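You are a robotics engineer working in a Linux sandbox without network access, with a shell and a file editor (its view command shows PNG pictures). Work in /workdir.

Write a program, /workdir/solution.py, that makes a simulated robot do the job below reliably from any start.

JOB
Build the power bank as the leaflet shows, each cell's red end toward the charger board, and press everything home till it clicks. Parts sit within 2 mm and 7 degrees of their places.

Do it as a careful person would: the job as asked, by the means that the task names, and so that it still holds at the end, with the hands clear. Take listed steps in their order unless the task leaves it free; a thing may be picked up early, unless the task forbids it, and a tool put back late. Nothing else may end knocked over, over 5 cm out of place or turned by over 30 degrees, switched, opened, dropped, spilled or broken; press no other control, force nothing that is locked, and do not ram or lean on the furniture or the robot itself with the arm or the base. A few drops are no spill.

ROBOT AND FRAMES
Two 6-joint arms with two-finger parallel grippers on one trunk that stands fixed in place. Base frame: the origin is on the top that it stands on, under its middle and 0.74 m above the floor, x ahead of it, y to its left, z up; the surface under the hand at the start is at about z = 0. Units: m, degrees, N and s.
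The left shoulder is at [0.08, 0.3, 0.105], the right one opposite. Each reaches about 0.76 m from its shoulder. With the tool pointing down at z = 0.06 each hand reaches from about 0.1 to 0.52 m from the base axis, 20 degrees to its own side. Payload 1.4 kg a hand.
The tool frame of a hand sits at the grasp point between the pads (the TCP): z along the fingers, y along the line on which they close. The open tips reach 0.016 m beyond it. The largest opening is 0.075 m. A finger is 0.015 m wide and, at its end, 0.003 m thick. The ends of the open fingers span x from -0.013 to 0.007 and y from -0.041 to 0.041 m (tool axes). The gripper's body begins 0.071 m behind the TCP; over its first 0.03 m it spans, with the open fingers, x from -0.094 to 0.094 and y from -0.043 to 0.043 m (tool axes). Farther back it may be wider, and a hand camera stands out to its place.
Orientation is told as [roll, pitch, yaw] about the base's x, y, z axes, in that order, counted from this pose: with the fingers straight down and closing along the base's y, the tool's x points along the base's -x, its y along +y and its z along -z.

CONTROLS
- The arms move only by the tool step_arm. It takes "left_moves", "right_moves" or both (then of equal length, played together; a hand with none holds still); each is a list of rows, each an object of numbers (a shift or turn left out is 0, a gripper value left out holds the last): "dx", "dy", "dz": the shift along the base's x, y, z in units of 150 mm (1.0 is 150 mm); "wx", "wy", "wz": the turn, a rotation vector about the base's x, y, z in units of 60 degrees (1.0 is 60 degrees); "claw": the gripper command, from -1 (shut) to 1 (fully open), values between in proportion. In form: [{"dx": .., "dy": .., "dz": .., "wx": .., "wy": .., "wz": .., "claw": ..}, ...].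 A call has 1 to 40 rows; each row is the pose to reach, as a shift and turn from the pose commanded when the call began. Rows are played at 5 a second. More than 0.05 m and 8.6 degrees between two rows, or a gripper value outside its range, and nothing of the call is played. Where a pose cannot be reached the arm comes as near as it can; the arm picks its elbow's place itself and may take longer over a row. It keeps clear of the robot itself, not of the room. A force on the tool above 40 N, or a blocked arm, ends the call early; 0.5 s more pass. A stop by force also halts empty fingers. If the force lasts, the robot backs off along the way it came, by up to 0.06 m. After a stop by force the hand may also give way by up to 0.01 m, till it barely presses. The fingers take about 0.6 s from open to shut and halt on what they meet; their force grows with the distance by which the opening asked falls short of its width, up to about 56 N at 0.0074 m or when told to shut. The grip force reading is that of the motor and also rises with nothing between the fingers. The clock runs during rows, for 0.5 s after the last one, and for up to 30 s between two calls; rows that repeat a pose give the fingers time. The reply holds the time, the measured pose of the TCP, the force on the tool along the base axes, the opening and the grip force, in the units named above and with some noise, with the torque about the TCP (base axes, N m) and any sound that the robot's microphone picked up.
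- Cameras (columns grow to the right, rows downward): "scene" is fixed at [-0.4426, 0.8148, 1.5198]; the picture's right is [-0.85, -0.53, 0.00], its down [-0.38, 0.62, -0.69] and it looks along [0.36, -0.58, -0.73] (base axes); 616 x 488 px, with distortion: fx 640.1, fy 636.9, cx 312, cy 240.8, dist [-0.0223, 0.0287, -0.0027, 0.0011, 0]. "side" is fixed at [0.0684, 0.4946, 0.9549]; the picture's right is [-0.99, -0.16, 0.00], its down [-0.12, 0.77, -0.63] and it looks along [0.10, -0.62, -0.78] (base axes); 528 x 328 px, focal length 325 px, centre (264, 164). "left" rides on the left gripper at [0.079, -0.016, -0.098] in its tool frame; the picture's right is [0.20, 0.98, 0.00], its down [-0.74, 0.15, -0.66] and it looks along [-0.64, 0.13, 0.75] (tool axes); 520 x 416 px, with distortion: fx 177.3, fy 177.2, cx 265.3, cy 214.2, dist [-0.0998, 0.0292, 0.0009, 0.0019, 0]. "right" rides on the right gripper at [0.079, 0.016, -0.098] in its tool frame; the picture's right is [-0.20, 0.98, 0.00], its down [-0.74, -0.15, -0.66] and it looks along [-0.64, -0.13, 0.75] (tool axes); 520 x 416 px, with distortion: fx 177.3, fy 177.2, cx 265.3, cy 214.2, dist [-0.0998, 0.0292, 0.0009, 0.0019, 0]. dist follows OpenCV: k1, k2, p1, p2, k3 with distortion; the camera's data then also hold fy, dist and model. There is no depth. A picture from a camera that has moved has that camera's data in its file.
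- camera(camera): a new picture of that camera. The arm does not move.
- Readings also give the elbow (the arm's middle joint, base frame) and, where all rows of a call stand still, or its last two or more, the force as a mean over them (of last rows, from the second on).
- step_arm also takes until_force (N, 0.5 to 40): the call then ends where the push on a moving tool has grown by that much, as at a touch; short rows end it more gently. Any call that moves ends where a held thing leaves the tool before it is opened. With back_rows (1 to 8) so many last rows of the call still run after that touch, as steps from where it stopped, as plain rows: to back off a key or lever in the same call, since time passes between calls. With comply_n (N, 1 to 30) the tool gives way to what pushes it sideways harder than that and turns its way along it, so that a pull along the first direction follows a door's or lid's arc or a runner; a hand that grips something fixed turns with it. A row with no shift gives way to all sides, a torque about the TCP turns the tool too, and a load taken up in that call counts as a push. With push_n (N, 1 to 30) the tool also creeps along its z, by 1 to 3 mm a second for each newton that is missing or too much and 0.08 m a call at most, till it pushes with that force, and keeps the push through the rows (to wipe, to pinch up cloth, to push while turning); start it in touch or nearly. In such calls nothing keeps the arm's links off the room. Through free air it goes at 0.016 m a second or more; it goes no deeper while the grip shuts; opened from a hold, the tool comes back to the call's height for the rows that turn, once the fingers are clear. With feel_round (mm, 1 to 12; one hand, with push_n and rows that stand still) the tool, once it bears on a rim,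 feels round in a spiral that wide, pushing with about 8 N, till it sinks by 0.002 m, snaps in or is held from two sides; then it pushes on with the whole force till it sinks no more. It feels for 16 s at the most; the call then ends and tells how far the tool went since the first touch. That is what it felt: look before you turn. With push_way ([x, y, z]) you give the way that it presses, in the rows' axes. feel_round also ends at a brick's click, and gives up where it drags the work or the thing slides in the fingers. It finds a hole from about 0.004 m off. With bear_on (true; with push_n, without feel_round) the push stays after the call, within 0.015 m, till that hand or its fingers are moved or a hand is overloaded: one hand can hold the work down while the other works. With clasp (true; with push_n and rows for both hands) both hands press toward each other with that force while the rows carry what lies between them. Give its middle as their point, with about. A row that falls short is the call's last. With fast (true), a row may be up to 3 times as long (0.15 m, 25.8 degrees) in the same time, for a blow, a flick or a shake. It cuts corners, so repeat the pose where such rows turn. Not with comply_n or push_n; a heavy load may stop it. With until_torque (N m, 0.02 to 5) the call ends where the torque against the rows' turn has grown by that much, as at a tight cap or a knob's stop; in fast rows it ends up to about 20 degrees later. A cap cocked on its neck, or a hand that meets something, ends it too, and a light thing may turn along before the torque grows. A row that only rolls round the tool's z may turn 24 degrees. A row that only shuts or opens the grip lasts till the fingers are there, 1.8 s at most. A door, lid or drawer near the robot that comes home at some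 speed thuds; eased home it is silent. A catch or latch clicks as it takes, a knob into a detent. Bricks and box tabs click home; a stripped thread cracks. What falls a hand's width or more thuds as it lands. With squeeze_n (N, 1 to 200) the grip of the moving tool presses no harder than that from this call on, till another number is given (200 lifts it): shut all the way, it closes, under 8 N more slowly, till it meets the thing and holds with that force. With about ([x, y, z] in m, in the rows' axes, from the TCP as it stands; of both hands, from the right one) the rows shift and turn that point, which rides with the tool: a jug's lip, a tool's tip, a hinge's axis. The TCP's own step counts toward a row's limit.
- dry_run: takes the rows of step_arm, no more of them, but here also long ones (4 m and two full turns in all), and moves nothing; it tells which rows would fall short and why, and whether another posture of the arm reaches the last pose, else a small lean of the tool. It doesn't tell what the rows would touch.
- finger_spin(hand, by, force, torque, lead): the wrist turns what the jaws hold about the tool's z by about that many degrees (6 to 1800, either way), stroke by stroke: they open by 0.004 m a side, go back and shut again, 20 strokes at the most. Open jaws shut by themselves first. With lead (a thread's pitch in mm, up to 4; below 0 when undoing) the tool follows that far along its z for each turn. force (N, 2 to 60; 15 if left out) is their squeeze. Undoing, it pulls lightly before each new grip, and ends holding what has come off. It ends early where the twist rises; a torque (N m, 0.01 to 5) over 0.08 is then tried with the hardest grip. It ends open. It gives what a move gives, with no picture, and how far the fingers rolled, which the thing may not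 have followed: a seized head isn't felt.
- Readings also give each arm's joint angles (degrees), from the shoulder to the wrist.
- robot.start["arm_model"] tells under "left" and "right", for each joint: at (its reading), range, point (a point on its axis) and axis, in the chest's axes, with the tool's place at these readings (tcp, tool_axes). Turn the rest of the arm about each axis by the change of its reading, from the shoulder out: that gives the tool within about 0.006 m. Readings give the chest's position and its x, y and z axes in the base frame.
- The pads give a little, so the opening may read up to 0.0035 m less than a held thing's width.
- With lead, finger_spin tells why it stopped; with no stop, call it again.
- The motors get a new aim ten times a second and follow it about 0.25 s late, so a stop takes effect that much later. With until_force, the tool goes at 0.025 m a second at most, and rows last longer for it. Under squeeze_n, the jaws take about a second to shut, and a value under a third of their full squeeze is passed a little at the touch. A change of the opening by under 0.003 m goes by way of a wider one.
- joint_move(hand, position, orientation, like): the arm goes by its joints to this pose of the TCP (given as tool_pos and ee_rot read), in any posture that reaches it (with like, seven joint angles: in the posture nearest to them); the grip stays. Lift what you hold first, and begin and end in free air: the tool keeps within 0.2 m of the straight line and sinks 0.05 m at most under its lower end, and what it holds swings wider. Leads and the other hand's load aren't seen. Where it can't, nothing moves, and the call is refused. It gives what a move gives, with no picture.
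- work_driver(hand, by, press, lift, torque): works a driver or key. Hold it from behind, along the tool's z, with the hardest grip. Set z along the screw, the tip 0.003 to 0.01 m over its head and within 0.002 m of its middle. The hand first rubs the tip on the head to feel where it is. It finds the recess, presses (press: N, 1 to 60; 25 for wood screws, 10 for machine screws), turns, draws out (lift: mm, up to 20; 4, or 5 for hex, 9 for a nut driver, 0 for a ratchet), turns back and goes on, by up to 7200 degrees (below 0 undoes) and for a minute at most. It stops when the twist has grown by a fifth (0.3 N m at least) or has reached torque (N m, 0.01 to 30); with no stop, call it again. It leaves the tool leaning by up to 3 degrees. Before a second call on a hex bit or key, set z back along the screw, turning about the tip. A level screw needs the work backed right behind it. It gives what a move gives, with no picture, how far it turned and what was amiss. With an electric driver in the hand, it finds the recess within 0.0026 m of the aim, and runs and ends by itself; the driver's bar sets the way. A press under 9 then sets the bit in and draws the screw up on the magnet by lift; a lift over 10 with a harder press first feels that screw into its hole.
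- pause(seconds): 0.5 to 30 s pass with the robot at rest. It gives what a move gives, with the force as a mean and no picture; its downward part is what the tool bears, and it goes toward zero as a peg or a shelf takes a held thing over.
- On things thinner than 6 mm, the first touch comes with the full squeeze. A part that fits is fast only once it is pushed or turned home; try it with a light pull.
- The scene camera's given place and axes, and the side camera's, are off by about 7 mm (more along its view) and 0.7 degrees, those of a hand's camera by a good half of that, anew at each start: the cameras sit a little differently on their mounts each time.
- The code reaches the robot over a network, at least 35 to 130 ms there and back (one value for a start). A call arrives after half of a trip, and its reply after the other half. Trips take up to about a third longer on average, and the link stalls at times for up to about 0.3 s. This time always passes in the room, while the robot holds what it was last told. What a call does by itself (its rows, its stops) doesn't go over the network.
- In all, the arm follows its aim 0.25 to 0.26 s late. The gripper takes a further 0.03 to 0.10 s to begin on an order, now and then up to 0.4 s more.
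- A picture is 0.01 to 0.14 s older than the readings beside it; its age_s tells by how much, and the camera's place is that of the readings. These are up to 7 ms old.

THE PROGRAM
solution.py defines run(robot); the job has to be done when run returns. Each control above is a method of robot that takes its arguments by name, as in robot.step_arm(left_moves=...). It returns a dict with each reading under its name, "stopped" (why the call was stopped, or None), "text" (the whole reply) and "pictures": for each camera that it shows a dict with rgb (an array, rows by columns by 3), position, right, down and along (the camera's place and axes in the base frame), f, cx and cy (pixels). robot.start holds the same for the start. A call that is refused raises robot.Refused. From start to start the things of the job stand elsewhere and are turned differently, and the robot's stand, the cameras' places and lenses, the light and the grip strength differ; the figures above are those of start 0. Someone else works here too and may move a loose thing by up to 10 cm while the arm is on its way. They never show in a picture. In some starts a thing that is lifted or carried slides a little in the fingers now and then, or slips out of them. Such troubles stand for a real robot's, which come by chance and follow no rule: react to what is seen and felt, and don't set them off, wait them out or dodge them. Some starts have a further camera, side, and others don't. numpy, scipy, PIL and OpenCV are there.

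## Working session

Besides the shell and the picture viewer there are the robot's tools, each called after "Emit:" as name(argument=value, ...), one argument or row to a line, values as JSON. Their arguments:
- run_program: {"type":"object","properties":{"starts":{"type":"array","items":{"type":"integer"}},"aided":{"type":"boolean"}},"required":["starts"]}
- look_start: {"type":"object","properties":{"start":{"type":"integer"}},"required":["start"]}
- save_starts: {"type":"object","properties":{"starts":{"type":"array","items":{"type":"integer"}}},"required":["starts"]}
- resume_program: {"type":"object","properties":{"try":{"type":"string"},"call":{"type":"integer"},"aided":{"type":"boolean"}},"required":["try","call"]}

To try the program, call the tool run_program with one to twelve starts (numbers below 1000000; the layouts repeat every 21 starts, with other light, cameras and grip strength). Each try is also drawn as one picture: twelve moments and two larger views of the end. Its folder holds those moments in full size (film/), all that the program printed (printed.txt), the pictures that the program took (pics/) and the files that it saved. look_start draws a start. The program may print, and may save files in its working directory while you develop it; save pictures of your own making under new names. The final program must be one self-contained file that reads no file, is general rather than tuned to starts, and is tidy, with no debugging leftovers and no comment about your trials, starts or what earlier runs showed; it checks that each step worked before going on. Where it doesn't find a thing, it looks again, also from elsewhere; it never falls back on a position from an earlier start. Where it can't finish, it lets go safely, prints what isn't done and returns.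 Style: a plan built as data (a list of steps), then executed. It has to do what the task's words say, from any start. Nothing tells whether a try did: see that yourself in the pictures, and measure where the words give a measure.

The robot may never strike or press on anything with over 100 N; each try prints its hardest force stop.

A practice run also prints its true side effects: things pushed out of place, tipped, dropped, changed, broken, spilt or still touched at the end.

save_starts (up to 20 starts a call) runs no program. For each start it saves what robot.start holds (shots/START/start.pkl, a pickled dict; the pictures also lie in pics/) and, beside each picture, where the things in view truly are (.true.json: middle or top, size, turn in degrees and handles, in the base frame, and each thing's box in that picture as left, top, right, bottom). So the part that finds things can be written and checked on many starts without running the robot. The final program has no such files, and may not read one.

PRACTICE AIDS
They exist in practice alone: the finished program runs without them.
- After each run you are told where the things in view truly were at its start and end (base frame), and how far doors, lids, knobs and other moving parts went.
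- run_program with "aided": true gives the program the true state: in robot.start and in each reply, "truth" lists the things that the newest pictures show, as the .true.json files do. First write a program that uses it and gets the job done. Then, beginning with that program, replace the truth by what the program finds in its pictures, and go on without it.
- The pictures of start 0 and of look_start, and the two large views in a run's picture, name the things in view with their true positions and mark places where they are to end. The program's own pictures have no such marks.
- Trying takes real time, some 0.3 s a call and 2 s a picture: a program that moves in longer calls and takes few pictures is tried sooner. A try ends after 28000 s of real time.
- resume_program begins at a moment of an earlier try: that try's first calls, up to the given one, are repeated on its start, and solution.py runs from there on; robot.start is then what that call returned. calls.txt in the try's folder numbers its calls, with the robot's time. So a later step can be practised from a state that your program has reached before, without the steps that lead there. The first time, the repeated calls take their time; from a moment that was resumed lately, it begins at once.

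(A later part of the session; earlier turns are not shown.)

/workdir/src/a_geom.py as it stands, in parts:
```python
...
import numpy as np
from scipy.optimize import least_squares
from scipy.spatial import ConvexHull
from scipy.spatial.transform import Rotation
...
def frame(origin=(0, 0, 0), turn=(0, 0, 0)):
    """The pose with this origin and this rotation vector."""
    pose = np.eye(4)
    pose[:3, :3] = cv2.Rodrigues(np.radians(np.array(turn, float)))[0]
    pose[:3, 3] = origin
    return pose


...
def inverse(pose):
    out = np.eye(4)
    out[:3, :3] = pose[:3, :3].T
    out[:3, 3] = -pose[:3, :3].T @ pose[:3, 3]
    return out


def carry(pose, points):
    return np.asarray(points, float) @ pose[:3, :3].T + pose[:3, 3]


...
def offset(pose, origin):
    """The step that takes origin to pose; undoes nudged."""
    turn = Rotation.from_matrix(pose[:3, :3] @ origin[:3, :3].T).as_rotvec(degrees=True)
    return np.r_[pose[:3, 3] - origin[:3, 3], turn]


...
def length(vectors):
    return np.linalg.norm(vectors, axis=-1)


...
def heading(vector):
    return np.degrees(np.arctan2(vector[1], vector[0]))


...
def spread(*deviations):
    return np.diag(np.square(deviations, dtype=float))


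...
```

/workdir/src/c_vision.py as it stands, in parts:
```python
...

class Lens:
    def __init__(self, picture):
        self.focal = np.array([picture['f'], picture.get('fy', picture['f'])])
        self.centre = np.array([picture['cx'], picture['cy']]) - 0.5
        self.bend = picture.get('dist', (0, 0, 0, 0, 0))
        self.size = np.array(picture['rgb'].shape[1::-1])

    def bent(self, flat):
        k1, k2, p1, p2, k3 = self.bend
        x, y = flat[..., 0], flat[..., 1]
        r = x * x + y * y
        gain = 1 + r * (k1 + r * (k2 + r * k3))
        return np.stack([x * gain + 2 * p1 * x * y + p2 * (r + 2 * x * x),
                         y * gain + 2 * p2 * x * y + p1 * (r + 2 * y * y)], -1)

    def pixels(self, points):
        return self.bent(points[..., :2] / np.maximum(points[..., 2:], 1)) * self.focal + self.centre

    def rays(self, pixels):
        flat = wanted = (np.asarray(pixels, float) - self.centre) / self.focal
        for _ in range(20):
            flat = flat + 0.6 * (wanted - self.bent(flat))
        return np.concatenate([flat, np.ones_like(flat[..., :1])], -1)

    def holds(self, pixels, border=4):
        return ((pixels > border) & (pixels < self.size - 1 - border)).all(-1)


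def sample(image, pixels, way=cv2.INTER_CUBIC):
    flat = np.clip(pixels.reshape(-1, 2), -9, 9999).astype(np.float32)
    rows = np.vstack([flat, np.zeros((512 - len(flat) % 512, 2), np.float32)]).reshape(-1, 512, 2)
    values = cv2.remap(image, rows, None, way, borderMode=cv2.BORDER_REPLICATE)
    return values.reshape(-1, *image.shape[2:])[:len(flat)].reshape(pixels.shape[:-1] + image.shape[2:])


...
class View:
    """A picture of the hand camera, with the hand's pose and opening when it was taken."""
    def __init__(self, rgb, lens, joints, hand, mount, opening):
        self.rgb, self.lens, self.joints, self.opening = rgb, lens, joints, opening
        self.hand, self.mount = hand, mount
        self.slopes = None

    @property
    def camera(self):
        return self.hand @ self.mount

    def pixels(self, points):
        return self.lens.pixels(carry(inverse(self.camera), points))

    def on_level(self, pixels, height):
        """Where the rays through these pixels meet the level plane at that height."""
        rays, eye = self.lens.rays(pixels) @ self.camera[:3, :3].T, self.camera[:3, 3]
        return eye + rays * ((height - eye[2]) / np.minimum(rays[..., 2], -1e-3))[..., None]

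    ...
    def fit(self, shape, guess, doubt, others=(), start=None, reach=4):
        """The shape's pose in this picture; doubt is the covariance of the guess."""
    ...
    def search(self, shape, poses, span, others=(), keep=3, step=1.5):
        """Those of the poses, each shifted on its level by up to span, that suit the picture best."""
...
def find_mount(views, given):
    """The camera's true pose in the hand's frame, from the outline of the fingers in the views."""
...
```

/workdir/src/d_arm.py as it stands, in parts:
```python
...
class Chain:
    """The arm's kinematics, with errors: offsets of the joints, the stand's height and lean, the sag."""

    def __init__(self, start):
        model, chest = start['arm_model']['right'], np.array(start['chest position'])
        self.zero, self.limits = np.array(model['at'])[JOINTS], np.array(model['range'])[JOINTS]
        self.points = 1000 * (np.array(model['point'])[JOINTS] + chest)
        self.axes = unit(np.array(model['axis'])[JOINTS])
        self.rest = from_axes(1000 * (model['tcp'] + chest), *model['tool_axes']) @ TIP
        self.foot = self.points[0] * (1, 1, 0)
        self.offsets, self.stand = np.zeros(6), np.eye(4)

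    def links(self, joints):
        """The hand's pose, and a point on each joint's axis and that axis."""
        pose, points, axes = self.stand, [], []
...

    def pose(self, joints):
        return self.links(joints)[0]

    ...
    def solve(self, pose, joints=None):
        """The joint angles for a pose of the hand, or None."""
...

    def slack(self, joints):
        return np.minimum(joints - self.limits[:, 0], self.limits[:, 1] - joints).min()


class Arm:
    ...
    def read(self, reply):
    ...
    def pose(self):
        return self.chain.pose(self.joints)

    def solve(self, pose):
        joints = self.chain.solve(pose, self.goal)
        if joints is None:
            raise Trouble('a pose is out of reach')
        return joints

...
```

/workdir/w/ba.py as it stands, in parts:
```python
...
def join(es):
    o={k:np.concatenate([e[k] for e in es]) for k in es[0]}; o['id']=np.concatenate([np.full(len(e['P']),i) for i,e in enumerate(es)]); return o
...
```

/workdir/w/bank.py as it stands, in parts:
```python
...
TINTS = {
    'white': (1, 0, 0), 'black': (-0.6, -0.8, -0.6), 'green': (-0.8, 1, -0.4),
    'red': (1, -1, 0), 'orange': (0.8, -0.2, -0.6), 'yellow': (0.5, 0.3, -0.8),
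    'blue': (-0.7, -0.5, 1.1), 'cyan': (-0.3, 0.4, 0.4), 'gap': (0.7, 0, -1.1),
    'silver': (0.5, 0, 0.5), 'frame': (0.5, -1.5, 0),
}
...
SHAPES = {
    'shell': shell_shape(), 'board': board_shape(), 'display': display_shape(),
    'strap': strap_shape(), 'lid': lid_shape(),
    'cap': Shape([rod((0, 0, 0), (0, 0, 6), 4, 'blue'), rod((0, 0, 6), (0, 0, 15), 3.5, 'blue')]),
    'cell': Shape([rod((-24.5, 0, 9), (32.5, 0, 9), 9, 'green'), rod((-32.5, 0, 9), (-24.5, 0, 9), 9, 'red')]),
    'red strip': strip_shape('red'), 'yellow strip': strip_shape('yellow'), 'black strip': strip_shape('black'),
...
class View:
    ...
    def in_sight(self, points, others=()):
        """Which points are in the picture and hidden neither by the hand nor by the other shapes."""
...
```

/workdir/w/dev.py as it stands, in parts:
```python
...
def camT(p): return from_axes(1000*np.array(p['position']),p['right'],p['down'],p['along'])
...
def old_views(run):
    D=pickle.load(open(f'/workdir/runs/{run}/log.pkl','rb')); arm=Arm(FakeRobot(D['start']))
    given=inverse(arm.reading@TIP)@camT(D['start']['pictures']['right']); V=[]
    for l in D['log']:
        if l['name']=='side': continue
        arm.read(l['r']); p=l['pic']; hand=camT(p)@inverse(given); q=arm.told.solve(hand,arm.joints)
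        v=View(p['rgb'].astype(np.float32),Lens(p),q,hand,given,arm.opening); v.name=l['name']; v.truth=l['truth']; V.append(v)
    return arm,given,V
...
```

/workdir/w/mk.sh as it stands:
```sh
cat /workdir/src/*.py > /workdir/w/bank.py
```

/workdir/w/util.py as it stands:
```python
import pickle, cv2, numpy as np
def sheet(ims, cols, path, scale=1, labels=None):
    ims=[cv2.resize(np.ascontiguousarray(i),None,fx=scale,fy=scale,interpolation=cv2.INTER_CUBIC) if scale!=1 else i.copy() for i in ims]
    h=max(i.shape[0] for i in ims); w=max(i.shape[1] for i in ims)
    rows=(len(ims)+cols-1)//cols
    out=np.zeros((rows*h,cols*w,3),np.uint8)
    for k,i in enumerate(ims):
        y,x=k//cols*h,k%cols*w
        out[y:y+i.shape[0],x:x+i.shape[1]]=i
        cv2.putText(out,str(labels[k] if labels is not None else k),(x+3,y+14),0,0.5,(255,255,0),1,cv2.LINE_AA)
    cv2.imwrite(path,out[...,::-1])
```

View /workdir/w/a.png

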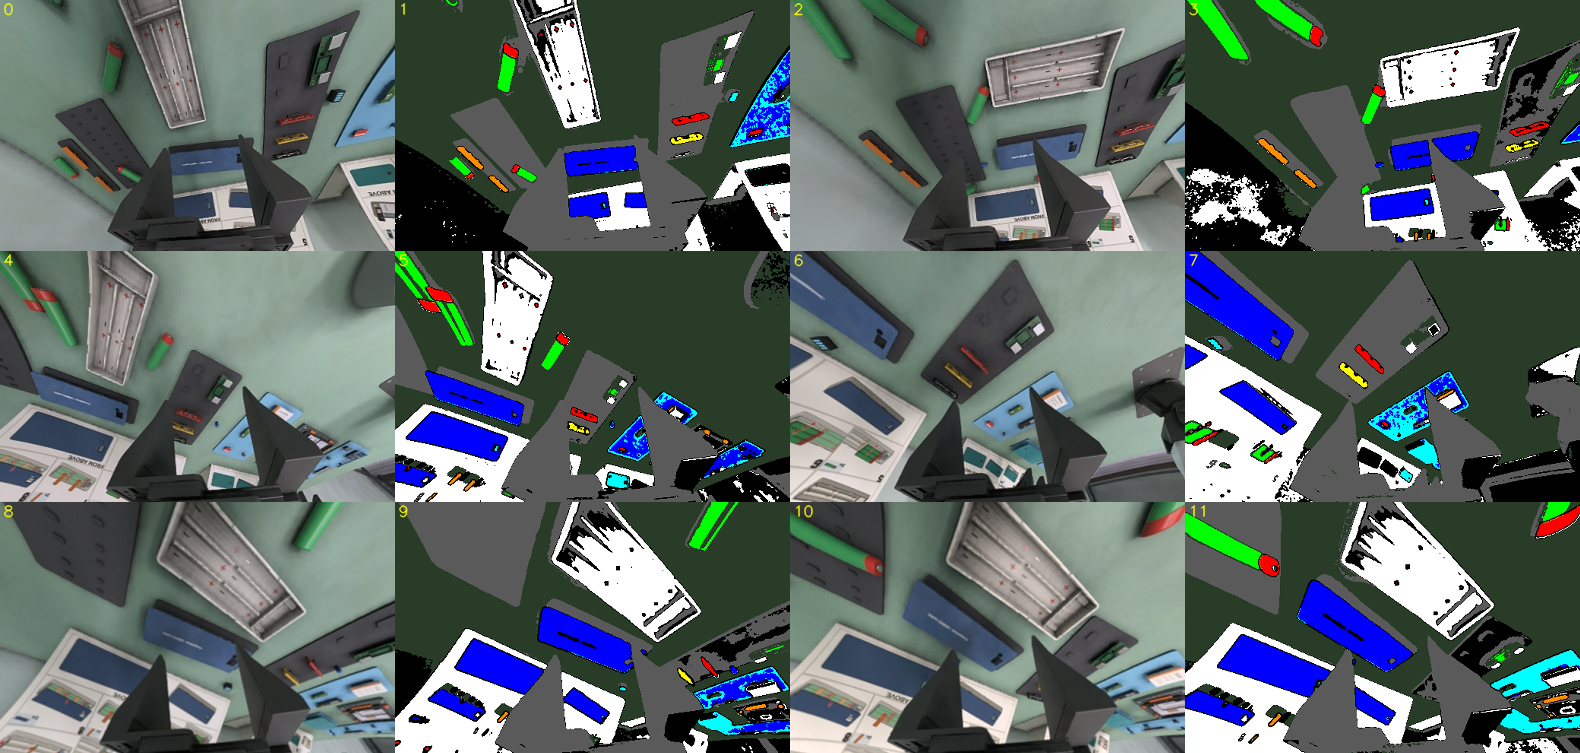

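```bash
cd /workdir && python3 - <<'EOF'
s=open('src/c_vision.py').read()
s=s.replace('''        self.slopes = None

    @property
    def camera(self):
        return self.hand @ self.mount
''','''        self.slopes = self.hsv = None

    @property
    def camera(self):
        return self.hand @ self.mount

    def mask(self, colour):
        if self.hsv is None:
            self.hsv = cv2.cvtColor(cv2.GaussianBlur(self.rgb, (0, 0), 0.6) / 255, cv2.COLOR_RGB2HSV)
        hue, saturation, value = self.hsv.transpose(2, 0, 1)
        if colour in ('white', 'silver'):
            return (value > 0.36) & (saturation < 0.2) & ((np.abs(hue - 190) > 110) | (saturation < 0.06))
        if colour == 'black':
            return (value < 0.3) & (saturation < 0.3)
        first, last, palest, darkest = HUES[colour]
        return ((hue - first) % 360 < last - first) & (saturation > palest) & (value > darkest)

    def patches(self, colour, height):
        """The patches of a colour as rectangles on a level: middle, length, width and heading."""
        mask = cv2.morphologyEx(self.mask(colour).astype(np.uint8), cv2.MORPH_CLOSE, np.ones((3, 3), np.uint8))
        for contour in cv2.findContours(mask, cv2.RETR_EXTERNAL, cv2.CHAIN_APPROX_NONE)[0]:
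            if cv2.contourArea(contour) >= 6:
                points = self.on_level(contour[::len(contour) // 40 + 1, 0], height)
                if length(points - self.camera[:3, 3]).max() < 520:
                    middle, (a, b), angle = cv2.minAreaRect(points[:, :2].astype(np.float32))
                    yield np.r_[middle, height], max(a, b), min(a, b), angle + 90 * (b > a)

    def tint_at(self, points, colour):
        return sample(self.rgb, self.pixels(points)) @ TINTS[colour]
''')
s=s.replace('''class Lens:''','''# For each colour, its first and last hue and its least saturation and value.
HUES = {
    'red': (-15, 16, 0.42, 0.15), 'orange': (16, 36, 0.45, 0.2), 'yellow': (36, 62, 0.45, 0.2),
    'green': (105, 170, 0.38, 0.1), 'cyan': (172, 210, 0.22, 0.33), 'blue': (206, 240, 0.28, 0.15),
    'table': (90, 168, 0.09, 0.25),
}


class Lens:''')
open('src/c_vision.py','w').write(s)
EOF
sh w/mk.sh; cat >> w/dev.py <<'EOF'
def prep(run,fing):
    arm,given,V=old_views(run); g=np.mean([v.rgb[375:410,260:330].mean((0,1)) for v in V[8:14]],0); g=(g.mean()/g).astype(np.float32)
    for v in V: v.rgb=v.rgb*g
    m,ag=find_mount([V[k] for k in fing],given)
    for v in V: v.mount=m
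    return arm,m,V
def truth_pose(t): return frame((1000*t['centre'][0],1000*t['centre'][1],1000*t['foot_top_z'][0]),(0,0,t['yaw']))
def find_shell(v):
    S=SHAPES['shell']; best=None
    for c,l,w,a in v.patches('white',15):
        if 120<l<250 and 50<w<125:
            poses=[frame((c[0],c[1],z),(0,0,a+d)) for d in (-8,-4,0,4,8) for z in (-8,0,8)]
            for p in v.search(S,poses,20):
                f=v.fit(S,p,spread(20,20,10,4,4,8),reach=7); f=v.fit(S,p,spread(20,20,10,4,4,8),start=f.pose,reach=3)
                if best is None or f.support*f.seen**.3>best.support*best.seen**.3: best=f
    if best is None: return None
    P=np.array([(x,y,3.9) for x in (-47,23.2) for y in (-22,0,22)]); a=[v.tint_at(carry(best.pose,P*s),'red').mean() for s in ((1,1,1),(-1,-1,1))]
    if a[1]>a[0]: best.pose=best.pose@frame(turn=(0,0,180))
    best.tell=abs(a[1]-a[0]); return best
EOF
cat > w/t3.py <<'EOF'
from dev import *
out={}
for run,fing in (('006_start12',[0,2,3]),('006_start13',[0,2,3]),('006_start5',[0,2,3]),('007_start1',[0,4,5]),('007_start7',[0,4,5]),('007_start9',[0,4,5]),('007_start11',[0,4,5])):
    arm,m,V=prep(run,fing); t=time.time(); R=[]
    if run=='006_start12': print([round(v.opening) for v in V[:6]])
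    for k,v in enumerate(V):
        if v.name=='finger': continue
        f=find_shell(v); v.shell=f
        if f: R.append('%d:%.2f/%.2f/%.0f'%(k,f.support,f.seen,f.tell))
    print(run,'%.1fs'%(time.time()-t),len(V),' '.join(R))
    for v in V: v.slopes=v.hsv=None
    out[run]=(arm.chain,V)
pickle.dump(out,open('/tmp/t3.pkl','wb'))
EOF
python3 w/t3.py
```

```text
[75, 56, 38, 19, 0, 75]
006_start12 9.2s 84 6:0.93/0.98/85 9:0.96/0.89/68 10:0.92/0.75/94 11:0.94/0.95/51 12:0.93/0.92/81 13:0.82/0.82/91 14:0.89/0.75/75 15:1.00/0.73/68 16:0.28/0.79/0 17:0.44/0.19/2 18:0.88/0.90/67 19:0.93/0.72/58 20:0.96/0.94/63 21:0.89/0.68/82 23:0.98/0.80/77 24:1.00/0.64/55 25:0.22/0.77/1 26:0.81/0.84/82 27:0.94/0.75/61 28:0.85/0.65/85 29:0.96/0.98/78 30:0.78/0.64/0 31:1.00/0.72/51 32:0.99/0.70/80 33:0.96/0.99/85 34:0.90/0.96/78 35:0.99/0.62/70 36:0.86/0.71/73 38:0.91/0.27/1 39:0.92/0.32/0 40:0.78/0.55/0 41:0.68/0.56/1 42:0.73/0.71/0 43:0.92/0.51/63 44:0.34/0.71/2 46:0.80/0.78/91 47:0.71/0.54/51 48:0.63/1.00/0 49:0.45/1.00/3 52:0.87/0.44/66 53:0.86/0.66/91 54:0.72/0.91/0 55:0.66/0.90/1 56:0.72/0.58/42 58:0.92/0.96/89 63:0.60/0.79/8 74:0.43/1.00/2 80:0.72/0.63/1
006_start13 5.0s 37 6:0.92/1.00/71 7:0.93/0.93/40 8:0.61/0.57/1 9:0.90/0.96/56 10:0.92/0.69/57 11:0.98/0.89/36 12:0.90/0.85/56 13:0.93/0.55/84 14:0.92/0.82/65 15:1.00/0.69/54 16:0.95/0.70/53 17:0.93/1.00/50 18:0.93/0.88/45 19:0.95/0.73/48 20:0.99/0.90/47 21:0.89/0.79/78 23:0.98/0.78/53 24:0.96/0.66/64 25:0.87/0.55/3 26:0.86/0.82/63 27:0.97/0.71/49 28:0.88/0.60/56 29:0.99/0.96/46 30:0.97/0.61/55 31:0.99/0.69/43 32:0.94/0.73/70 33:0.96/0.98/57 34:0.94/0.88/51 35:0.99/0.59/50 36:0.89/0.67/53
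006_start5 4.7s 37 6:0.96/1.00/61 7:0.94/0.93/41 8:0.93/0.53/25 9:0.91/0.91/43 10:0.93/0.69/62 11:0.92/0.89/38 12:0.94/0.86/53 13:1.00/0.56/70 14:0.86/0.78/52 15:1.00/0.63/44 16:0.99/0.69/54 17:0.90/0.99/51 18:0.97/0.88/41 19:0.95/0.70/45 20:0.95/0.89/49 21:0.93/0.74/76 23:0.99/0.73/54 24:1.00/0.65/55 25:0.35/0.73/1 26:0.89/0.79/63 27:0.97/0.69/44 28:0.97/0.57/36 29:0.99/0.93/45 30:0.94/0.60/35 31:0.97/0.68/41 32:0.94/0.74/56 33:0.87/0.98/51 34:0.93/0.86/53 35:0.98/0.59/42 36:0.91/0.64/29
007_start1 0.6s 18 9:0.98/0.51/30 10:1.00/0.73/49 11:1.00/0.63/44 15:0.85/0.62/1
007_start7 0.6s 18 8:0.19/0.42/1 10:1.00/1.00/48 11:1.00/1.00/38 12:0.99/0.66/15
007_start9 0.6s 18 9:0.91/0.60/34 10:0.98/1.00/58 11:0.94/0.85/50
007_start11 0.5s 18 10:1.00/1.00/39 11:1.00/1.00/39 12:0.94/0.93/36
```

```bash
cd /workdir && cat > w/t4.py <<'EOF'
from dev import *
import copy
out=pickle.load(open('/tmp/t3.pkl','rb'))
def sagq(chain,q,s):
    _,P,A=chain.links(q); T=chain.pose(q)
    # gravity moments about j2,j3,j4,j5 from point masses
    ms=[(1.0,(P[1]+P[2])/2),(1.0,(P[2]+P[3])/2),(.4,P[3]),(.4,P[4]),(.8,carry(T,(-40,0,-110)))]
    first=[0,0,1,3,4,4]
    tq=np.array([sum(m*np.cross(p-P[j],(0,0,-9.8e-3))@A[j] for m,p in ms[first[j]:]) for j in range(6)])
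    return tq*s
def calib(chain,vs,mode):
    ch=copy.deepcopy(chain); rel=[inverse(v.camera)@v.shell.pose for v in vs]; cov=[v.shell.doubt for v in vs]; S0=vs[0].shell.pose
    def setx(x):
        ch.offsets=np.r_[0,x[:5]]; ch.stand=frame((0,0,x[5]),(x[6],x[7],0))
        return frame((x[8],x[9],0),(0,0,x[10])),frame(x[11:14],x[14:17]),np.r_[0,x[17:21],0]
    def err(x,vs):
        S,M,sg=setx(x); R=[]
        for v in vs:
            C=ch.pose(v.joints+(sagq(ch,v.joints,sg) if sg.any() else 0))@M@v.mount
            R.append(offset(C@inverse(v.camera)@v.shell.pose,S))
        return np.array(R)
    sig=np.array([3,3,3,3,3,1e-3,1e-3,1e-3,1e3,1e3,1e3,1e-3,1e-3,1e-3,1e-3,1e-3,1e-3,1e-4,1e-4,1e-4,1e-4])
    if 's' in mode: sig[5:8]=(3,.5,.5)
    if 'm' in mode: sig[11:17]=(1.5,1.5,1.5,.4,.4,.4)
    if 'g' in mode: sig[17:]=(.3,.3,1,1)
    W=[np.linalg.cholesky(np.linalg.inv(c+spread(.7,.7,.7,.25,.25,.25))).T for c in cov]
    x0=np.zeros(21); x0[8:11]=S0[0,3],S0[1,3],heading(S0[:3,0]); fr=sig>2e-3
    def full(y): x=x0.copy(); x[fr]=y; return x
    f=lambda y:np.r_[np.concatenate([w@e for w,e in zip(W,err(full(y),vs))]),((full(y)-x0)/sig)[fr]]
    x=full(least_squares(f,x0[fr],loss='soft_l1',f_scale=2).x)
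    return x,err,ch
for run in ('006_start12','006_start13','006_start5'):
    chain,V=out[run]; vs=[v for v in V[6:37] if v.shell and v.shell.support>.85 and v.shell.tell>15]
    for mode in ('','s','m','sm','smg'):
        x,err,ch=calib(chain,vs,mode); E=err(x,vs)
        x2,err2,_=calib(chain,vs[::3],mode); E2=err2(x2,vs)
        print(run,mode.ljust(3),np.sqrt((E**2).mean(0)),np.sqrt((E2**2).mean(0)),x[:8],x[11:] if 'm' in mode else '')
    print('   single-view sd',np.sqrt(np.median([np.diag(v.shell.doubt) for v in vs],0)),[t for t in V[6].truth if 'shell' in t['name']][0]['centre'],x[8:11])
EOF
python3 w/t4.py
```

```text
006_start12     [1.33 1.23 0.65 0.43 0.38 0.2 ] [1.36 1.37 0.65 0.47 0.38 0.21] [ 0.47 -1.24 -0.92 -2.25  1.36  0.    0.    0.  ] 
006_start12 s   [1.18 1.25 0.59 0.32 0.39 0.2 ] [1.23 1.38 0.66 0.46 0.38 0.2 ] [ 1.17 -2.59  0.42 -2.33  1.24 -7.4  -0.02 -0.79] 
006_start12 m   [0.72 0.79 0.63 0.38 0.41 0.21] [0.88 1.14 0.48 0.43 0.39 0.21] [-0.29  1.01 -2.6  -2.37  1.23  0.    0.    0.  ] [-1.94  0.44 -5.96  0.04  0.32 -0.    0.    0.    0.    0.  ]
006_start12 sm  [0.52 0.68 0.48 0.25 0.43 0.19] [0.71 1.08 0.43 0.34 0.43 0.2 ] [ 0.84  0.15 -1.74 -2.53  1.21 -6.29 -0.22 -1.17] [-2.14  0.02 -5.97 -0.12  0.13  0.02  0.    0.    0.    0.  ]
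006_start12 smg [0.34 0.58 0.26 0.25 0.4  0.19] [0.37 0.87 0.3  0.34 0.42 0.2 ] [-0.02  0.54 -2.01 -2.65  1.18 -0.82 -0.17 -1.14] [-2.42 -0.08 -1.18 -0.03  0.14  0.02  0.09  0.01  1.04  1.77]
   single-view sd [0.17 0.15 0.22 0.29 0.51 0.08] [0.286, -0.251, 0.012] [ 289.09 -244.22  -80.75]
006_start13     [1.15 1.05 0.61 0.34 0.59 0.23] [1.12 1.16 0.62 0.34 0.6  0.23] [-0.17 -0.56 -1.25  0.29 -1.02  0.    0.    0.  ] 
006_start13 s   [1.02 1.02 0.54 0.32 0.63 0.23] [1.04 1.12 0.56 0.33 0.6  0.23] [ 0.11 -1.81  0.11  0.48 -0.97 -5.99  0.2  -0.52] 
006_start13 m   [0.67 0.66 0.62 0.29 0.66 0.23] [0.74 0.84 0.51 0.31 0.66 0.23] [-0.6   1.37 -2.91  0.4  -1.16  0.    0.    0.  ] [-0.93  0.06 -6.36 -0.24  0.15 -0.02  0.    0.    0.    0.  ]
006_start13 sm  [0.5  0.65 0.58 0.3  0.66 0.23] [0.63 0.83 0.49 0.31 0.64 0.23] [-0.03  0.27 -1.79  0.5  -1.08 -5.05  0.09 -0.6 ] [-0.74 -0.09 -6.25 -0.19  0.04 -0.01  0.    0.    0.    0.  ]
006_start13 smg [0.38 0.55 0.35 0.3  0.65 0.23] [0.47 0.65 0.35 0.28 0.64 0.23] [-1.18  0.66 -1.95  0.41 -1.11 -0.46  0.07 -0.64] [-1.15 -0.29 -1.51 -0.12  0.04 -0.    0.13  0.01  0.95  1.75]
   single-view sd [0.18 0.15 0.26 0.31 0.56 0.07] [0.283, -0.328, 0.012] [ 286.41 -329.52  -91.41]
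006_start5     [1.34 1.1  0.85 0.63 0.53 0.24] [1.41 1.12 0.87 0.63 0.49 0.25] [-0.29  0.23  2.03 -0.79  0.66  0.    0.    0.  ] 
006_start5 s   [1.03 1.06 0.79 0.59 0.51 0.24] [1.24 1.1  0.88 0.61 0.49 0.26] [  0.41  -1.62   3.95  -0.86   0.51 -11.11  -0.17  -0.93] 
006_start5 m   [0.86 0.8  0.85 0.6  0.55 0.24] [1.06 0.85 0.96 0.65 0.51 0.25] [-0.7   2.11  0.41 -0.8   0.38  0.    0.    0.  ] [-0.96  0.6  -6.28 -0.01  0.21 -0.03  0.    0.    0.    0.  ]
006_start5 sm  [0.52 0.75 0.78 0.57 0.52 0.23] [0.92 0.82 0.93 0.62 0.49 0.25] [ 0.44  0.62  1.94 -0.9   0.39 -9.6  -0.3  -1.17] [-0.96  0.11 -6.14 -0.12 -0.    0.    0.    0.    0.    0.  ]
006_start5 smg [0.33 0.69 0.59 0.55 0.46 0.23] [0.42 0.86 0.66 0.61 0.44 0.25] [ 0.09  0.82  1.43 -0.96  0.38 -1.75 -0.25 -1.33] [-1.24  0.06 -0.43 -0.05 -0.03  0.    0.06  0.08  1.07  1.95]
   single-view sd [0.19 0.15 0.25 0.33 0.56 0.08] [0.293, -0.294, 0.012] [ 278.2  -291.6   -90.18]
```

```bash
cd /workdir
python3 - <<'EOF'
s=open('src/d_arm.py').read()
a=s.index("        self.offsets, self.stand = np.zeros(6), np.eye(4)"); b=s.index("    def pose(self, joints):")
s=s[:a]+'''        self.set_errors(np.zeros(len(self.DOUBTS)))

    def set_errors(self, errors):
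        self.errors = errors
        self.offsets, self.sag = np.r_[0, errors[:5]], np.r_[0, errors[5:9], 0]
        self.stand = frame((0, 0, errors[9]), (*errors[10:12], 0))
        self.hand = self.rest @ frame(errors[12:15], (*errors[15:17], 0))

    def stiff_links(self, angles):
        pose, points, axes = self.stand, [], []
        for point, axis, angle in zip(self.points, self.axes, np.radians(angles)):
            points.append(pose[:3, :3] @ point + pose[:3, 3])
            axes.append(pose[:3, :3] @ axis)
            turn = np.eye(4)
            turn[:3, :3] = cv2.Rodrigues(axis * angle)[0]
            turn[:3, 3] = point - turn[:3, :3] @ point
            pose = pose @ turn
        return pose @ self.hand, np.array(points), np.array(axes)

    def links(self, joints):
        """The hand's pose, and a point on each joint's axis and that axis."""
        angles = joints + self.offsets - self.zero
        pose, points, axes = self.stiff_links(angles)
        if not self.sag.any():
            return pose, points, axes
        levers = carry(pose, (-40, 0, -110)) - points
        return self.stiff_links(angles + self.sag * (levers[:, 0] * axes[:, 1] - levers[:, 1] * axes[:, 0]) / 100)

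'''+s[b:]
s=s.replace('''the sag."""

''','''the sag."""

    # Joint offsets, their sag under the hand's weight, the stand's height and lean, the hand's mounting.
    DOUBTS = np.array([3, 3, 3, 3, 3, 0.2, 0.2, 1.5, 1.5, 3, 0.5, 0.5, 1.5, 1, 1.5, 0.3, 0.3])

''')
s=s.replace('''    def slack(self''','''    def calibrate(self, sights):
        """Fits the errors to sights of one thing at rest: pairs of a view and the thing's fit there."""
        held = [inverse(view.hand) @ fit.pose for view, fit in sights]
        weights = [np.linalg.cholesky(np.linalg.inv(fit.doubt + spread(0.5, 0.5, 0.5, 0.2, 0.2, 0.2))).T
                   for _, fit in sights]

        def misfit(guess):
            self.set_errors(guess[3:])
            thing = frame((guess[0], guess[1], 0), (0, 0, guess[2]))
            gaps = [w @ offset(self.pose(view.joints) @ h, thing) for (view, _), h, w in zip(sights, held, weights)]
            return np.concatenate(gaps + [guess[3:] / self.DOUBTS])

        first = sights[0][1].pose
        guess = np.r_[first[:2, 3], heading(first[:3, 0]), self.errors]
        guess = least_squares(misfit, guess, loss='soft_l1', f_scale=2, diff_step=None, x_scale=1.0, max_nfev=15).x
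        gaps = misfit(guess)[:6 * len(sights)].reshape(-1, 6)
        return frame((guess[0], guess[1], 0), (0, 0, guess[2])), length(gaps)

    def slack(self''')
open('src/d_arm.py','w').write(s)
EOF
sh w/mk.sh; cat > w/t5.py <<'EOF'
from dev import *
out=pickle.load(open('/tmp/t3.pkl','rb')); ims=[]
for run,(old,V) in out.items():
    ch=old_views(run)[0].chain
    vs=[v for v in V[6:37] if v.shell and v.shell.support>.85 and v.shell.tell>15]
    t=time.time(); S,g=ch.calibrate([(v,v.shell) for v in vs]); print(run,len(vs),ch.errors,np.sqrt((g**2).mean()).round(2),round(time.time()-t,1))
    if run[:3]=='007':
        X,Y=np.meshgrid(np.arange(-100,760,2.),np.arange(150,-860,-2.)); P=np.stack([X,Y,0*X],-1).reshape(-1,3); best=np.full(len(P),1e9); col=np.zeros((len(P),3))
        for v in V[8:]:
            v.hand=ch.pose(v.joints); Pc=carry(inverse(v.camera),P); ok=v.in_sight(P)&(length(Pc[:,:2])<2*Pc[:,2]); d=length(Pc); ok&=d<best
            best[ok]=d[ok]; col[ok]=sample(v.rgb,v.pixels(P[ok]))
        im=np.clip(col,0,255).reshape(X.shape+(3,)).astype(np.uint8)
        for y in range(-800,101,100): im[(150-y)//2,::5]=255
        for x in range(0,701,100): im[::5,(x+100)//2]=255
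        s=cv2.cvtColor(im,cv2.COLOR_RGB2HSV)[...,1]; ims+=[im,cv2.applyColorMap(np.clip(s*3.,0,255).astype(np.uint8),cv2.COLORMAP_JET)[...,::-1]]
sheet(ims,4,'w/a.png',0.92)
EOF
python3 w/t5.py
```

```text
006_start12 22 [ 0.54  0.59 -1.69 -2.69  1.21  0.15 -0.1   1.18  1.81 -0.79 -0.13 -1.4  -2.39 -0.1  -0.73 -0.01  0.03] 1.79 1.3
006_start13 28 [-0.49  0.76 -1.73  0.4  -1.14  0.23 -0.11  1.13  1.74 -0.31  0.03 -0.91 -1.02 -0.25 -0.98 -0.09 -0.04] 1.9 1.2
006_start5 29 [ 0.6   0.92  1.93 -1.01  0.34  0.12 -0.02  1.19  1.98 -2.68 -0.29 -1.63 -1.19  0.07  0.22 -0.04 -0.12] 2.08 1.8Traceback (most recent call last):
  File "/workdir/w/t5.py", line 5, in <module>
    vs=[v for v in V[6:37] if v.shell and v.shell.support>.85 and v.shell.tell>15]
                              ^^^^^^^
AttributeError: 'View' object has no attribute 'shell'
```

View /workdir/w/a.png

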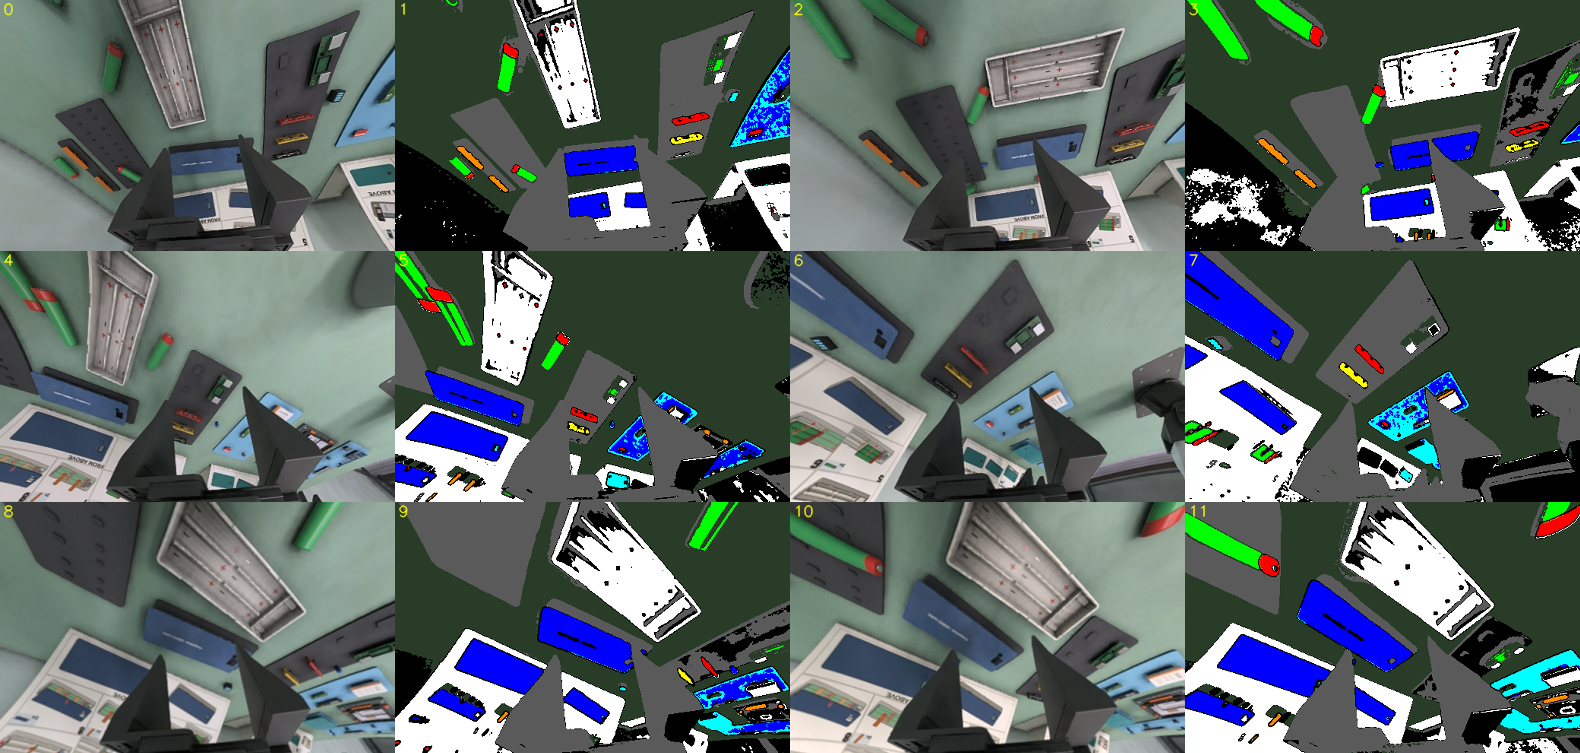

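```bash
cd /workdir && sed -i 's/if v.shell and/if getattr(v,"shell",0) and/' w/t5.py && python3 w/t5.py | tail -4 && echo ok
```

```text
007_start1 3 [ 0.86 -0.4  -0.98 -0.65  2.86  0.05 -0.05  0.17  0.22 -0.22 -0.21 -0.45 -0.22 -0.    0.02 -0.02  0.07] 2.61 0.2
007_start7 3 [ 0.84 -0.86 -0.51 -0.92  0.73  0.01 -0.01 -0.03 -0.01  0.08  0.23 -0.67 -0.09  0.01 -0.03 -0.01  0.01] 0.93 0.2
007_start9 3 [ 1.28 -0.85  2.17 -0.42  0.62  0.02 -0.01 -0.01  0.04  0.73  0.43 -0.73 -0.33 -1.69 -0.38 -0.53  0.06] 1.59 0.2
007_start11 3 [ 4.65 -4.5   4.92  4.37 -2.62  0.4  -0.14  0.45  0.92  1.93 -0.04 -0.57 -1.28 -3.85 -1.39 -5.27  1.44] 39.25 0.2
ok
```

View /workdir/w/a.png

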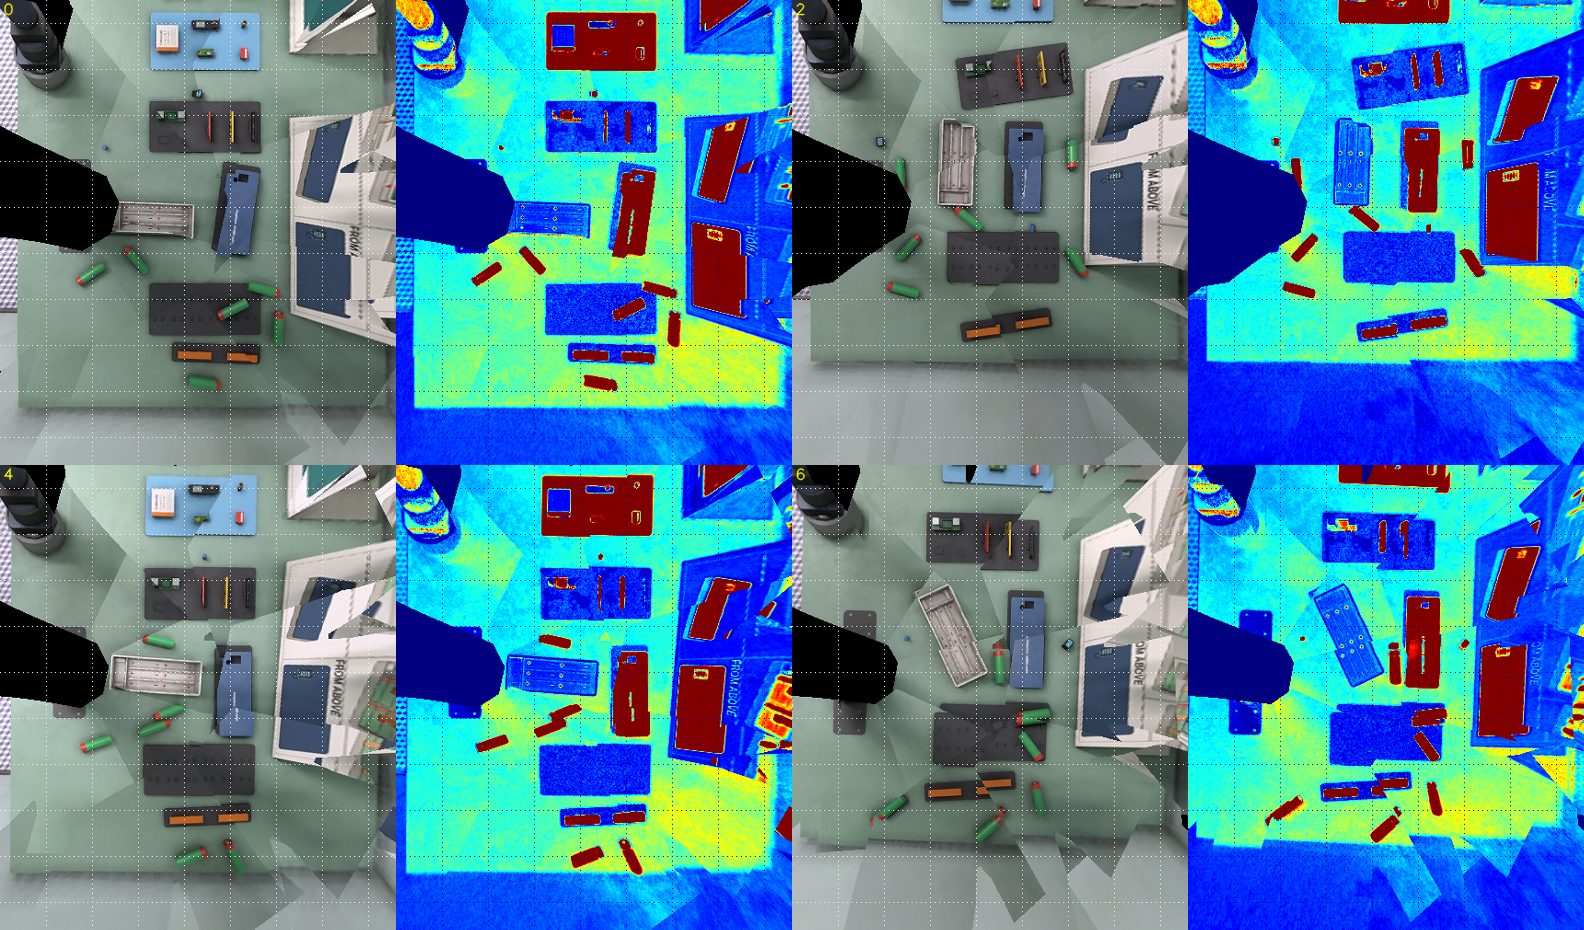

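```bash
cd /workdir && cat > w/t6.py <<'EOF'
from dev import *
out=pickle.load(open('/tmp/t3.pkl','rb'))
print([[ (t['centre'][:2],t['yaw']) for t in v.truth if 'shell' in t['name']] for v in out['007_start11'][1][7:14]])
run='006_start13'; V=out[run][1]; ch=old_views(run)[0].chain
vs=[v for v in V[6:37] if getattr(v,'shell',0) and v.shell.support>.85 and v.shell.tell>15]; ch.calibrate([(v,v.shell) for v in vs])
for v in V: v.hand=ch.pose(v.joints)
U,W=np.meshgrid(np.arange(-80,-560,-2.),np.arange(300,-20,-2.))
def img(x0,lean,yaw):
    P=carry(frame((x0,-320,0),(0,0,yaw)),np.stack([W*np.sin(np.radians(lean)),U+320,W*np.cos(np.radians(lean))],-1).reshape(-1,3)); I=[]
    for v in V[6:37:2]:
        Pc=carry(inverse(v.camera),P); px=v.pixels(P); ok=v.lens.holds(px)&(length(Pc[:,:2])<2*Pc[:,2])&((px[:,1]<170)|(np.abs(px[:,0]-285)>150))
        I.append(np.where(ok,sample(v.rgb,px)[:,0],np.nan))
    return np.array(I)
import warnings; warnings.simplefilter('ignore')
from scipy.optimize import minimize
m=((W>5)&(W<150)&(U<-200)&(U>-450)).ravel()
f=lambda x:np.nanmean(np.nanstd(img(*x)[:,m],0))
x=min(((x0,l,0) for x0 in (520,540,560) for l in (10,20,30,40)),key=f); x=minimize(f,x,method='Nelder-Mead',options=dict(maxfev=80,initial_simplex=np.array(x)+np.vstack([np.zeros(3),np.diag([8,4,3])]))).x; print(x,f(x))
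cv2.imwrite('w/a.png',cv2.resize(np.nan_to_num(np.nanmedian(img(*x),0)).reshape(U.shape).astype(np.uint8),None,fx=2,fy=2))
EOF
python3 w/t6.py
```

```text
[[([0.239, -0.223], -63.0)], [([0.239, -0.223], -63.0)], [([0.239, -0.223], -63.0)], [([0.239, -0.223], -63.0)], [([0.239, -0.223], -63.0)], [([0.239, -0.223], -63.0)], [([0.239, -0.223], -63.0)]]
[412.46  92.25  46.82] 5.4588313
```

View /workdir/w/a.png

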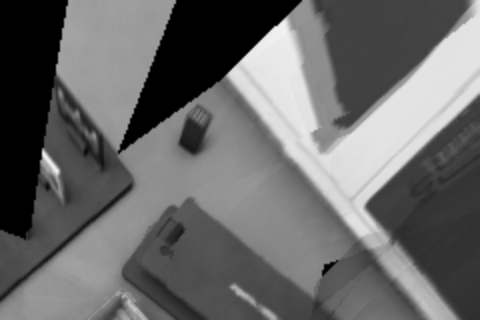

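```bash
cd /workdir && python3 - <<'EOF'
s=open('w/t6.py').read()
a=s.index("print([[ ("); b=s.index("run='006")
s=s[:a]+"for v in out['007_start11'][1][10:13]: print(v.shell.pose[:3,3],heading(v.shell.pose[:3,0]),v.shell.pose[:3,2],v.shell.tell)\n"+s[b:]
a=s.index("x=min(((x0"); b=s.index("cv2.imwrite")
s=s[:a]+"""def f(x):
    I=img(*x)[:,m]; return np.nanmean(np.nanstd(I,0))/np.nanstd(np.nanmean(I,0))
R=sorted((f((x0,l,y)),x0,l,y) for x0 in (520,535,550) for l in (20,30,40,50) for y in (0,)); x=R[0][1:]
x=minimize(f,x,method='Nelder-Mead',options=dict(maxfev=50,initial_simplex=np.array(x)+np.vstack([np.zeros(3),np.diag([5,3,2])]))).x; print(x,f(x))
"""+s[b:]
open('w/t6.py','w').write(s)
EOF
python3 w/t6.py
```

```text
[ 262.06 -217.57   -6.95] -67.06969208167065 [-0.11  0.01  0.99] 38.54154586791992
[ 241.81 -189.55   -6.29] -66.78692575148786 [-0.09 -0.07  0.99] 39.14800771077474
[ 210.03 -179.03  -15.37] -66.87995295637717 [-0.03 -0.13  0.99] 36.25424385070801
[461.41  63.53  -3.73] 0.11666331
```

View /workdir/w/a.png

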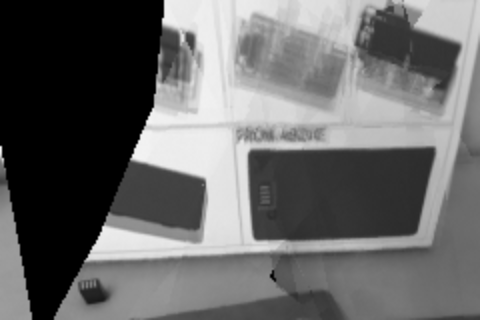

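```bash
cd /workdir && python3 - <<'EOF'
s=open('src/d_arm.py').read()
a=s.index("        def misfit(guess):"); b=s.index("    def slack(self")
s=s[:a]+'''        def thing(guess):
            return frame((guess[0], guess[1], 0), (0, 0, guess[2]))

        def misfit(guess):
            self.set_errors(guess[3:])
            return np.concatenate([weight @ offset(self.pose(view.joints) @ lay, thing(guess))
                                   for (view, _), lay, weight in zip(sights, held, weights)])

        first = sights[0][1].pose
        guess = np.r_[first[:2, 3], heading(first[:3, 0]), self.errors]
        prior = np.diag(np.r_[0, 0, 0, self.DOUBTS ** -2.0])
        for width in (1000, 1000, 10, 4, 3):
            gaps = misfit(guess)
            slopes = np.array([misfit(guess + 0.05 * step) - gaps for step in np.eye(len(guess))]) / 0.05
            trust = np.repeat(1 / (1 + (length(gaps.reshape(-1, 6)) / width) ** 2), 6)
            guess = guess - np.linalg.solve(slopes * trust @ slopes.T + prior, slopes * trust @ gaps + prior @ guess)
        return thing(guess), length(misfit(guess).reshape(-1, 6))

'''+s[b:]
open('src/d_arm.py','w').write(s)
s=open('src/a_geom.py').read().replace("from scipy.optimize import least_squares\n",""); open('src/a_geom.py','w').write(s)
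EOF
sh w/mk.sh; python3 w/t5.py; cat > w/t6.py <<'EOF'
from dev import *
out=pickle.load(open('/tmp/t3.pkl','rb'))
run='007_start7'; V=out[run][1]; ch=old_views(run)[0].chain
vs=[v for v in V[6:37] if getattr(v,'shell',0) and v.shell.support>.85 and v.shell.tell>15]; ch.calibrate([(v,v.shell) for v in vs])
v=V[10]; v.hand=ch.pose(v.joints); b=v.on_level(np.array([[420.,228]]),0)[0]; print(b)
r=v.lens.rays(np.array([518.,405]))@v.camera[:3,:3].T; e=v.camera[:3,3]; t=e+r*(b[1]-e[1])/r[1]; print(t,np.degrees(np.arctan2(t[0]-b[0],t[2])))
s=pickle.load(open('shots/0/start.pkl','rb')); p=s['pictures']['scene']; v=View(p['rgb'],Lens(p),0,camT(p),np.eye(4),0)
for bb,tt in (((211,275),(180,175)),):
    b=v.on_level(np.array([bb],float),0)[0]; r=v.lens.rays(np.array(tt,float))@v.camera[:3,:3].T; e=v.camera[:3,3]; t=e+r*(b[1]-e[1])/r[1]; print(b,t,np.degrees(np.arctan2(t[0]-b[0],t[2])))
EOF
python3 w/t6.py
```

```text
006_start12 22 [ 0.2   0.67 -1.73 -2.72  1.2   0.16 -0.1   1.18  1.73 -0.53 -0.18 -1.13 -2.39 -0.12 -0.72  0.    0.07] 1.83 0.6
006_start13 28 [-0.59  0.75 -1.72  0.38 -1.15  0.21 -0.1   1.12  1.76 -0.15  0.05 -0.81 -1.02 -0.25 -0.9  -0.07 -0.01] 1.92 0.8
006_start5 29 [-0.07  1.18  1.82 -1.05  0.35  0.17 -0.04  1.21  1.94 -1.9  -0.27 -1.25 -1.23  0.05  0.11  0.01 -0.07] 2.13 0.8
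007_start1 3 [ 0.34 -0.6  -0.49 -0.58  2.96  0.   -0.01  0.01 -0.02  0.04  0.05 -0.28 -0.04  0.08 -0.01  0.02  0.  ] 1.07 0.1
007_start7 3 [ 0.81 -0.9  -0.48 -0.9   0.76  0.01 -0.01 -0.02 -0.02  0.11  0.23 -0.61 -0.09  0.01 -0.03 -0.01  0.01] 0.98 0.1
007_start9 3 [ 1.24 -0.68  1.93 -1.17 -0.45  0.01 -0.01 -0.   -0.03  0.6   0.11 -0.65 -0.11  0.   -0.16 -0.01  0.03] 1.35 0.1
007_start11 3 [ 0.53  1.17  5.74  0.26 -3.04  0.    0.01 -0.23  0.01  1.02  0.03 -0.57  0.07 -0.1  -0.26 -0.03  0.04] 1.64 0.1
[551.16   2.73   0.  ]
[675.02   2.73 255.8 ] 25.83729390989928
[ 506.17 -117.09    0.  ] [ 556.18 -117.09  387.65] 7.351177199116151
```

```bash
cd /workdir && head -c 700 runs/011_start13/printed.txt; echo; head -5 runs/010_start2/calls.txt | cut -c1-220; grep -h -o "'[^']*would meet[^\]]*" runs/*/printed.txt | sort | uniq -c | head -5; grep -h '!' runs/00[3-6]*/printed.txt | cut -c1-330 | sed 's/[0-9]\+/N/g' | sort | uniq -c | sort -rn | head -8; ls runs/010_start2/pics | head -3
```

```text
{'stopped': None, 'text': "right hand would fall short: row 1 (row 1: the arm would meet the robot's body; short by 0.096 m and 0.0 degrees; no clear posture reaches the last pose from here)", 'right hand would fall short': "row 1 (row 1: the arm would meet the robot's body; short by 0.096 m and 0.0 degrees; no clear posture reaches the last pose from here)", 'truth': [{'name': 'white bank shell', 'centre': [0.283, -0.328, 0.012], 'size': [0.178, 0.068, 0.024], 'yaw': -91.0, 'tilt': 0, 'foot_top_z': [0.0, 0.024]}, {'name': 'red contact strip', 'centre': [0.295, -0.105, 0.014], 'size': [0.004, 0.062, 0.017], 'yaw': -3.0, 'tilt': 0, 'foot_top_z': [0.005, 0.022]}, {'name': 'yellow contact strip
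1 2.4 s step_arm
2 4.0 s step_arm
3 4.0 s camera
4 5.4 s step_arm
5 5.5 s camera
      2 ': "right hand would fall short: row 1 (row 1: the arm would meet 
      2 ': "row 1 (row 1: the arm would meet 
000_left.json
000_left.png
000_right.json
```

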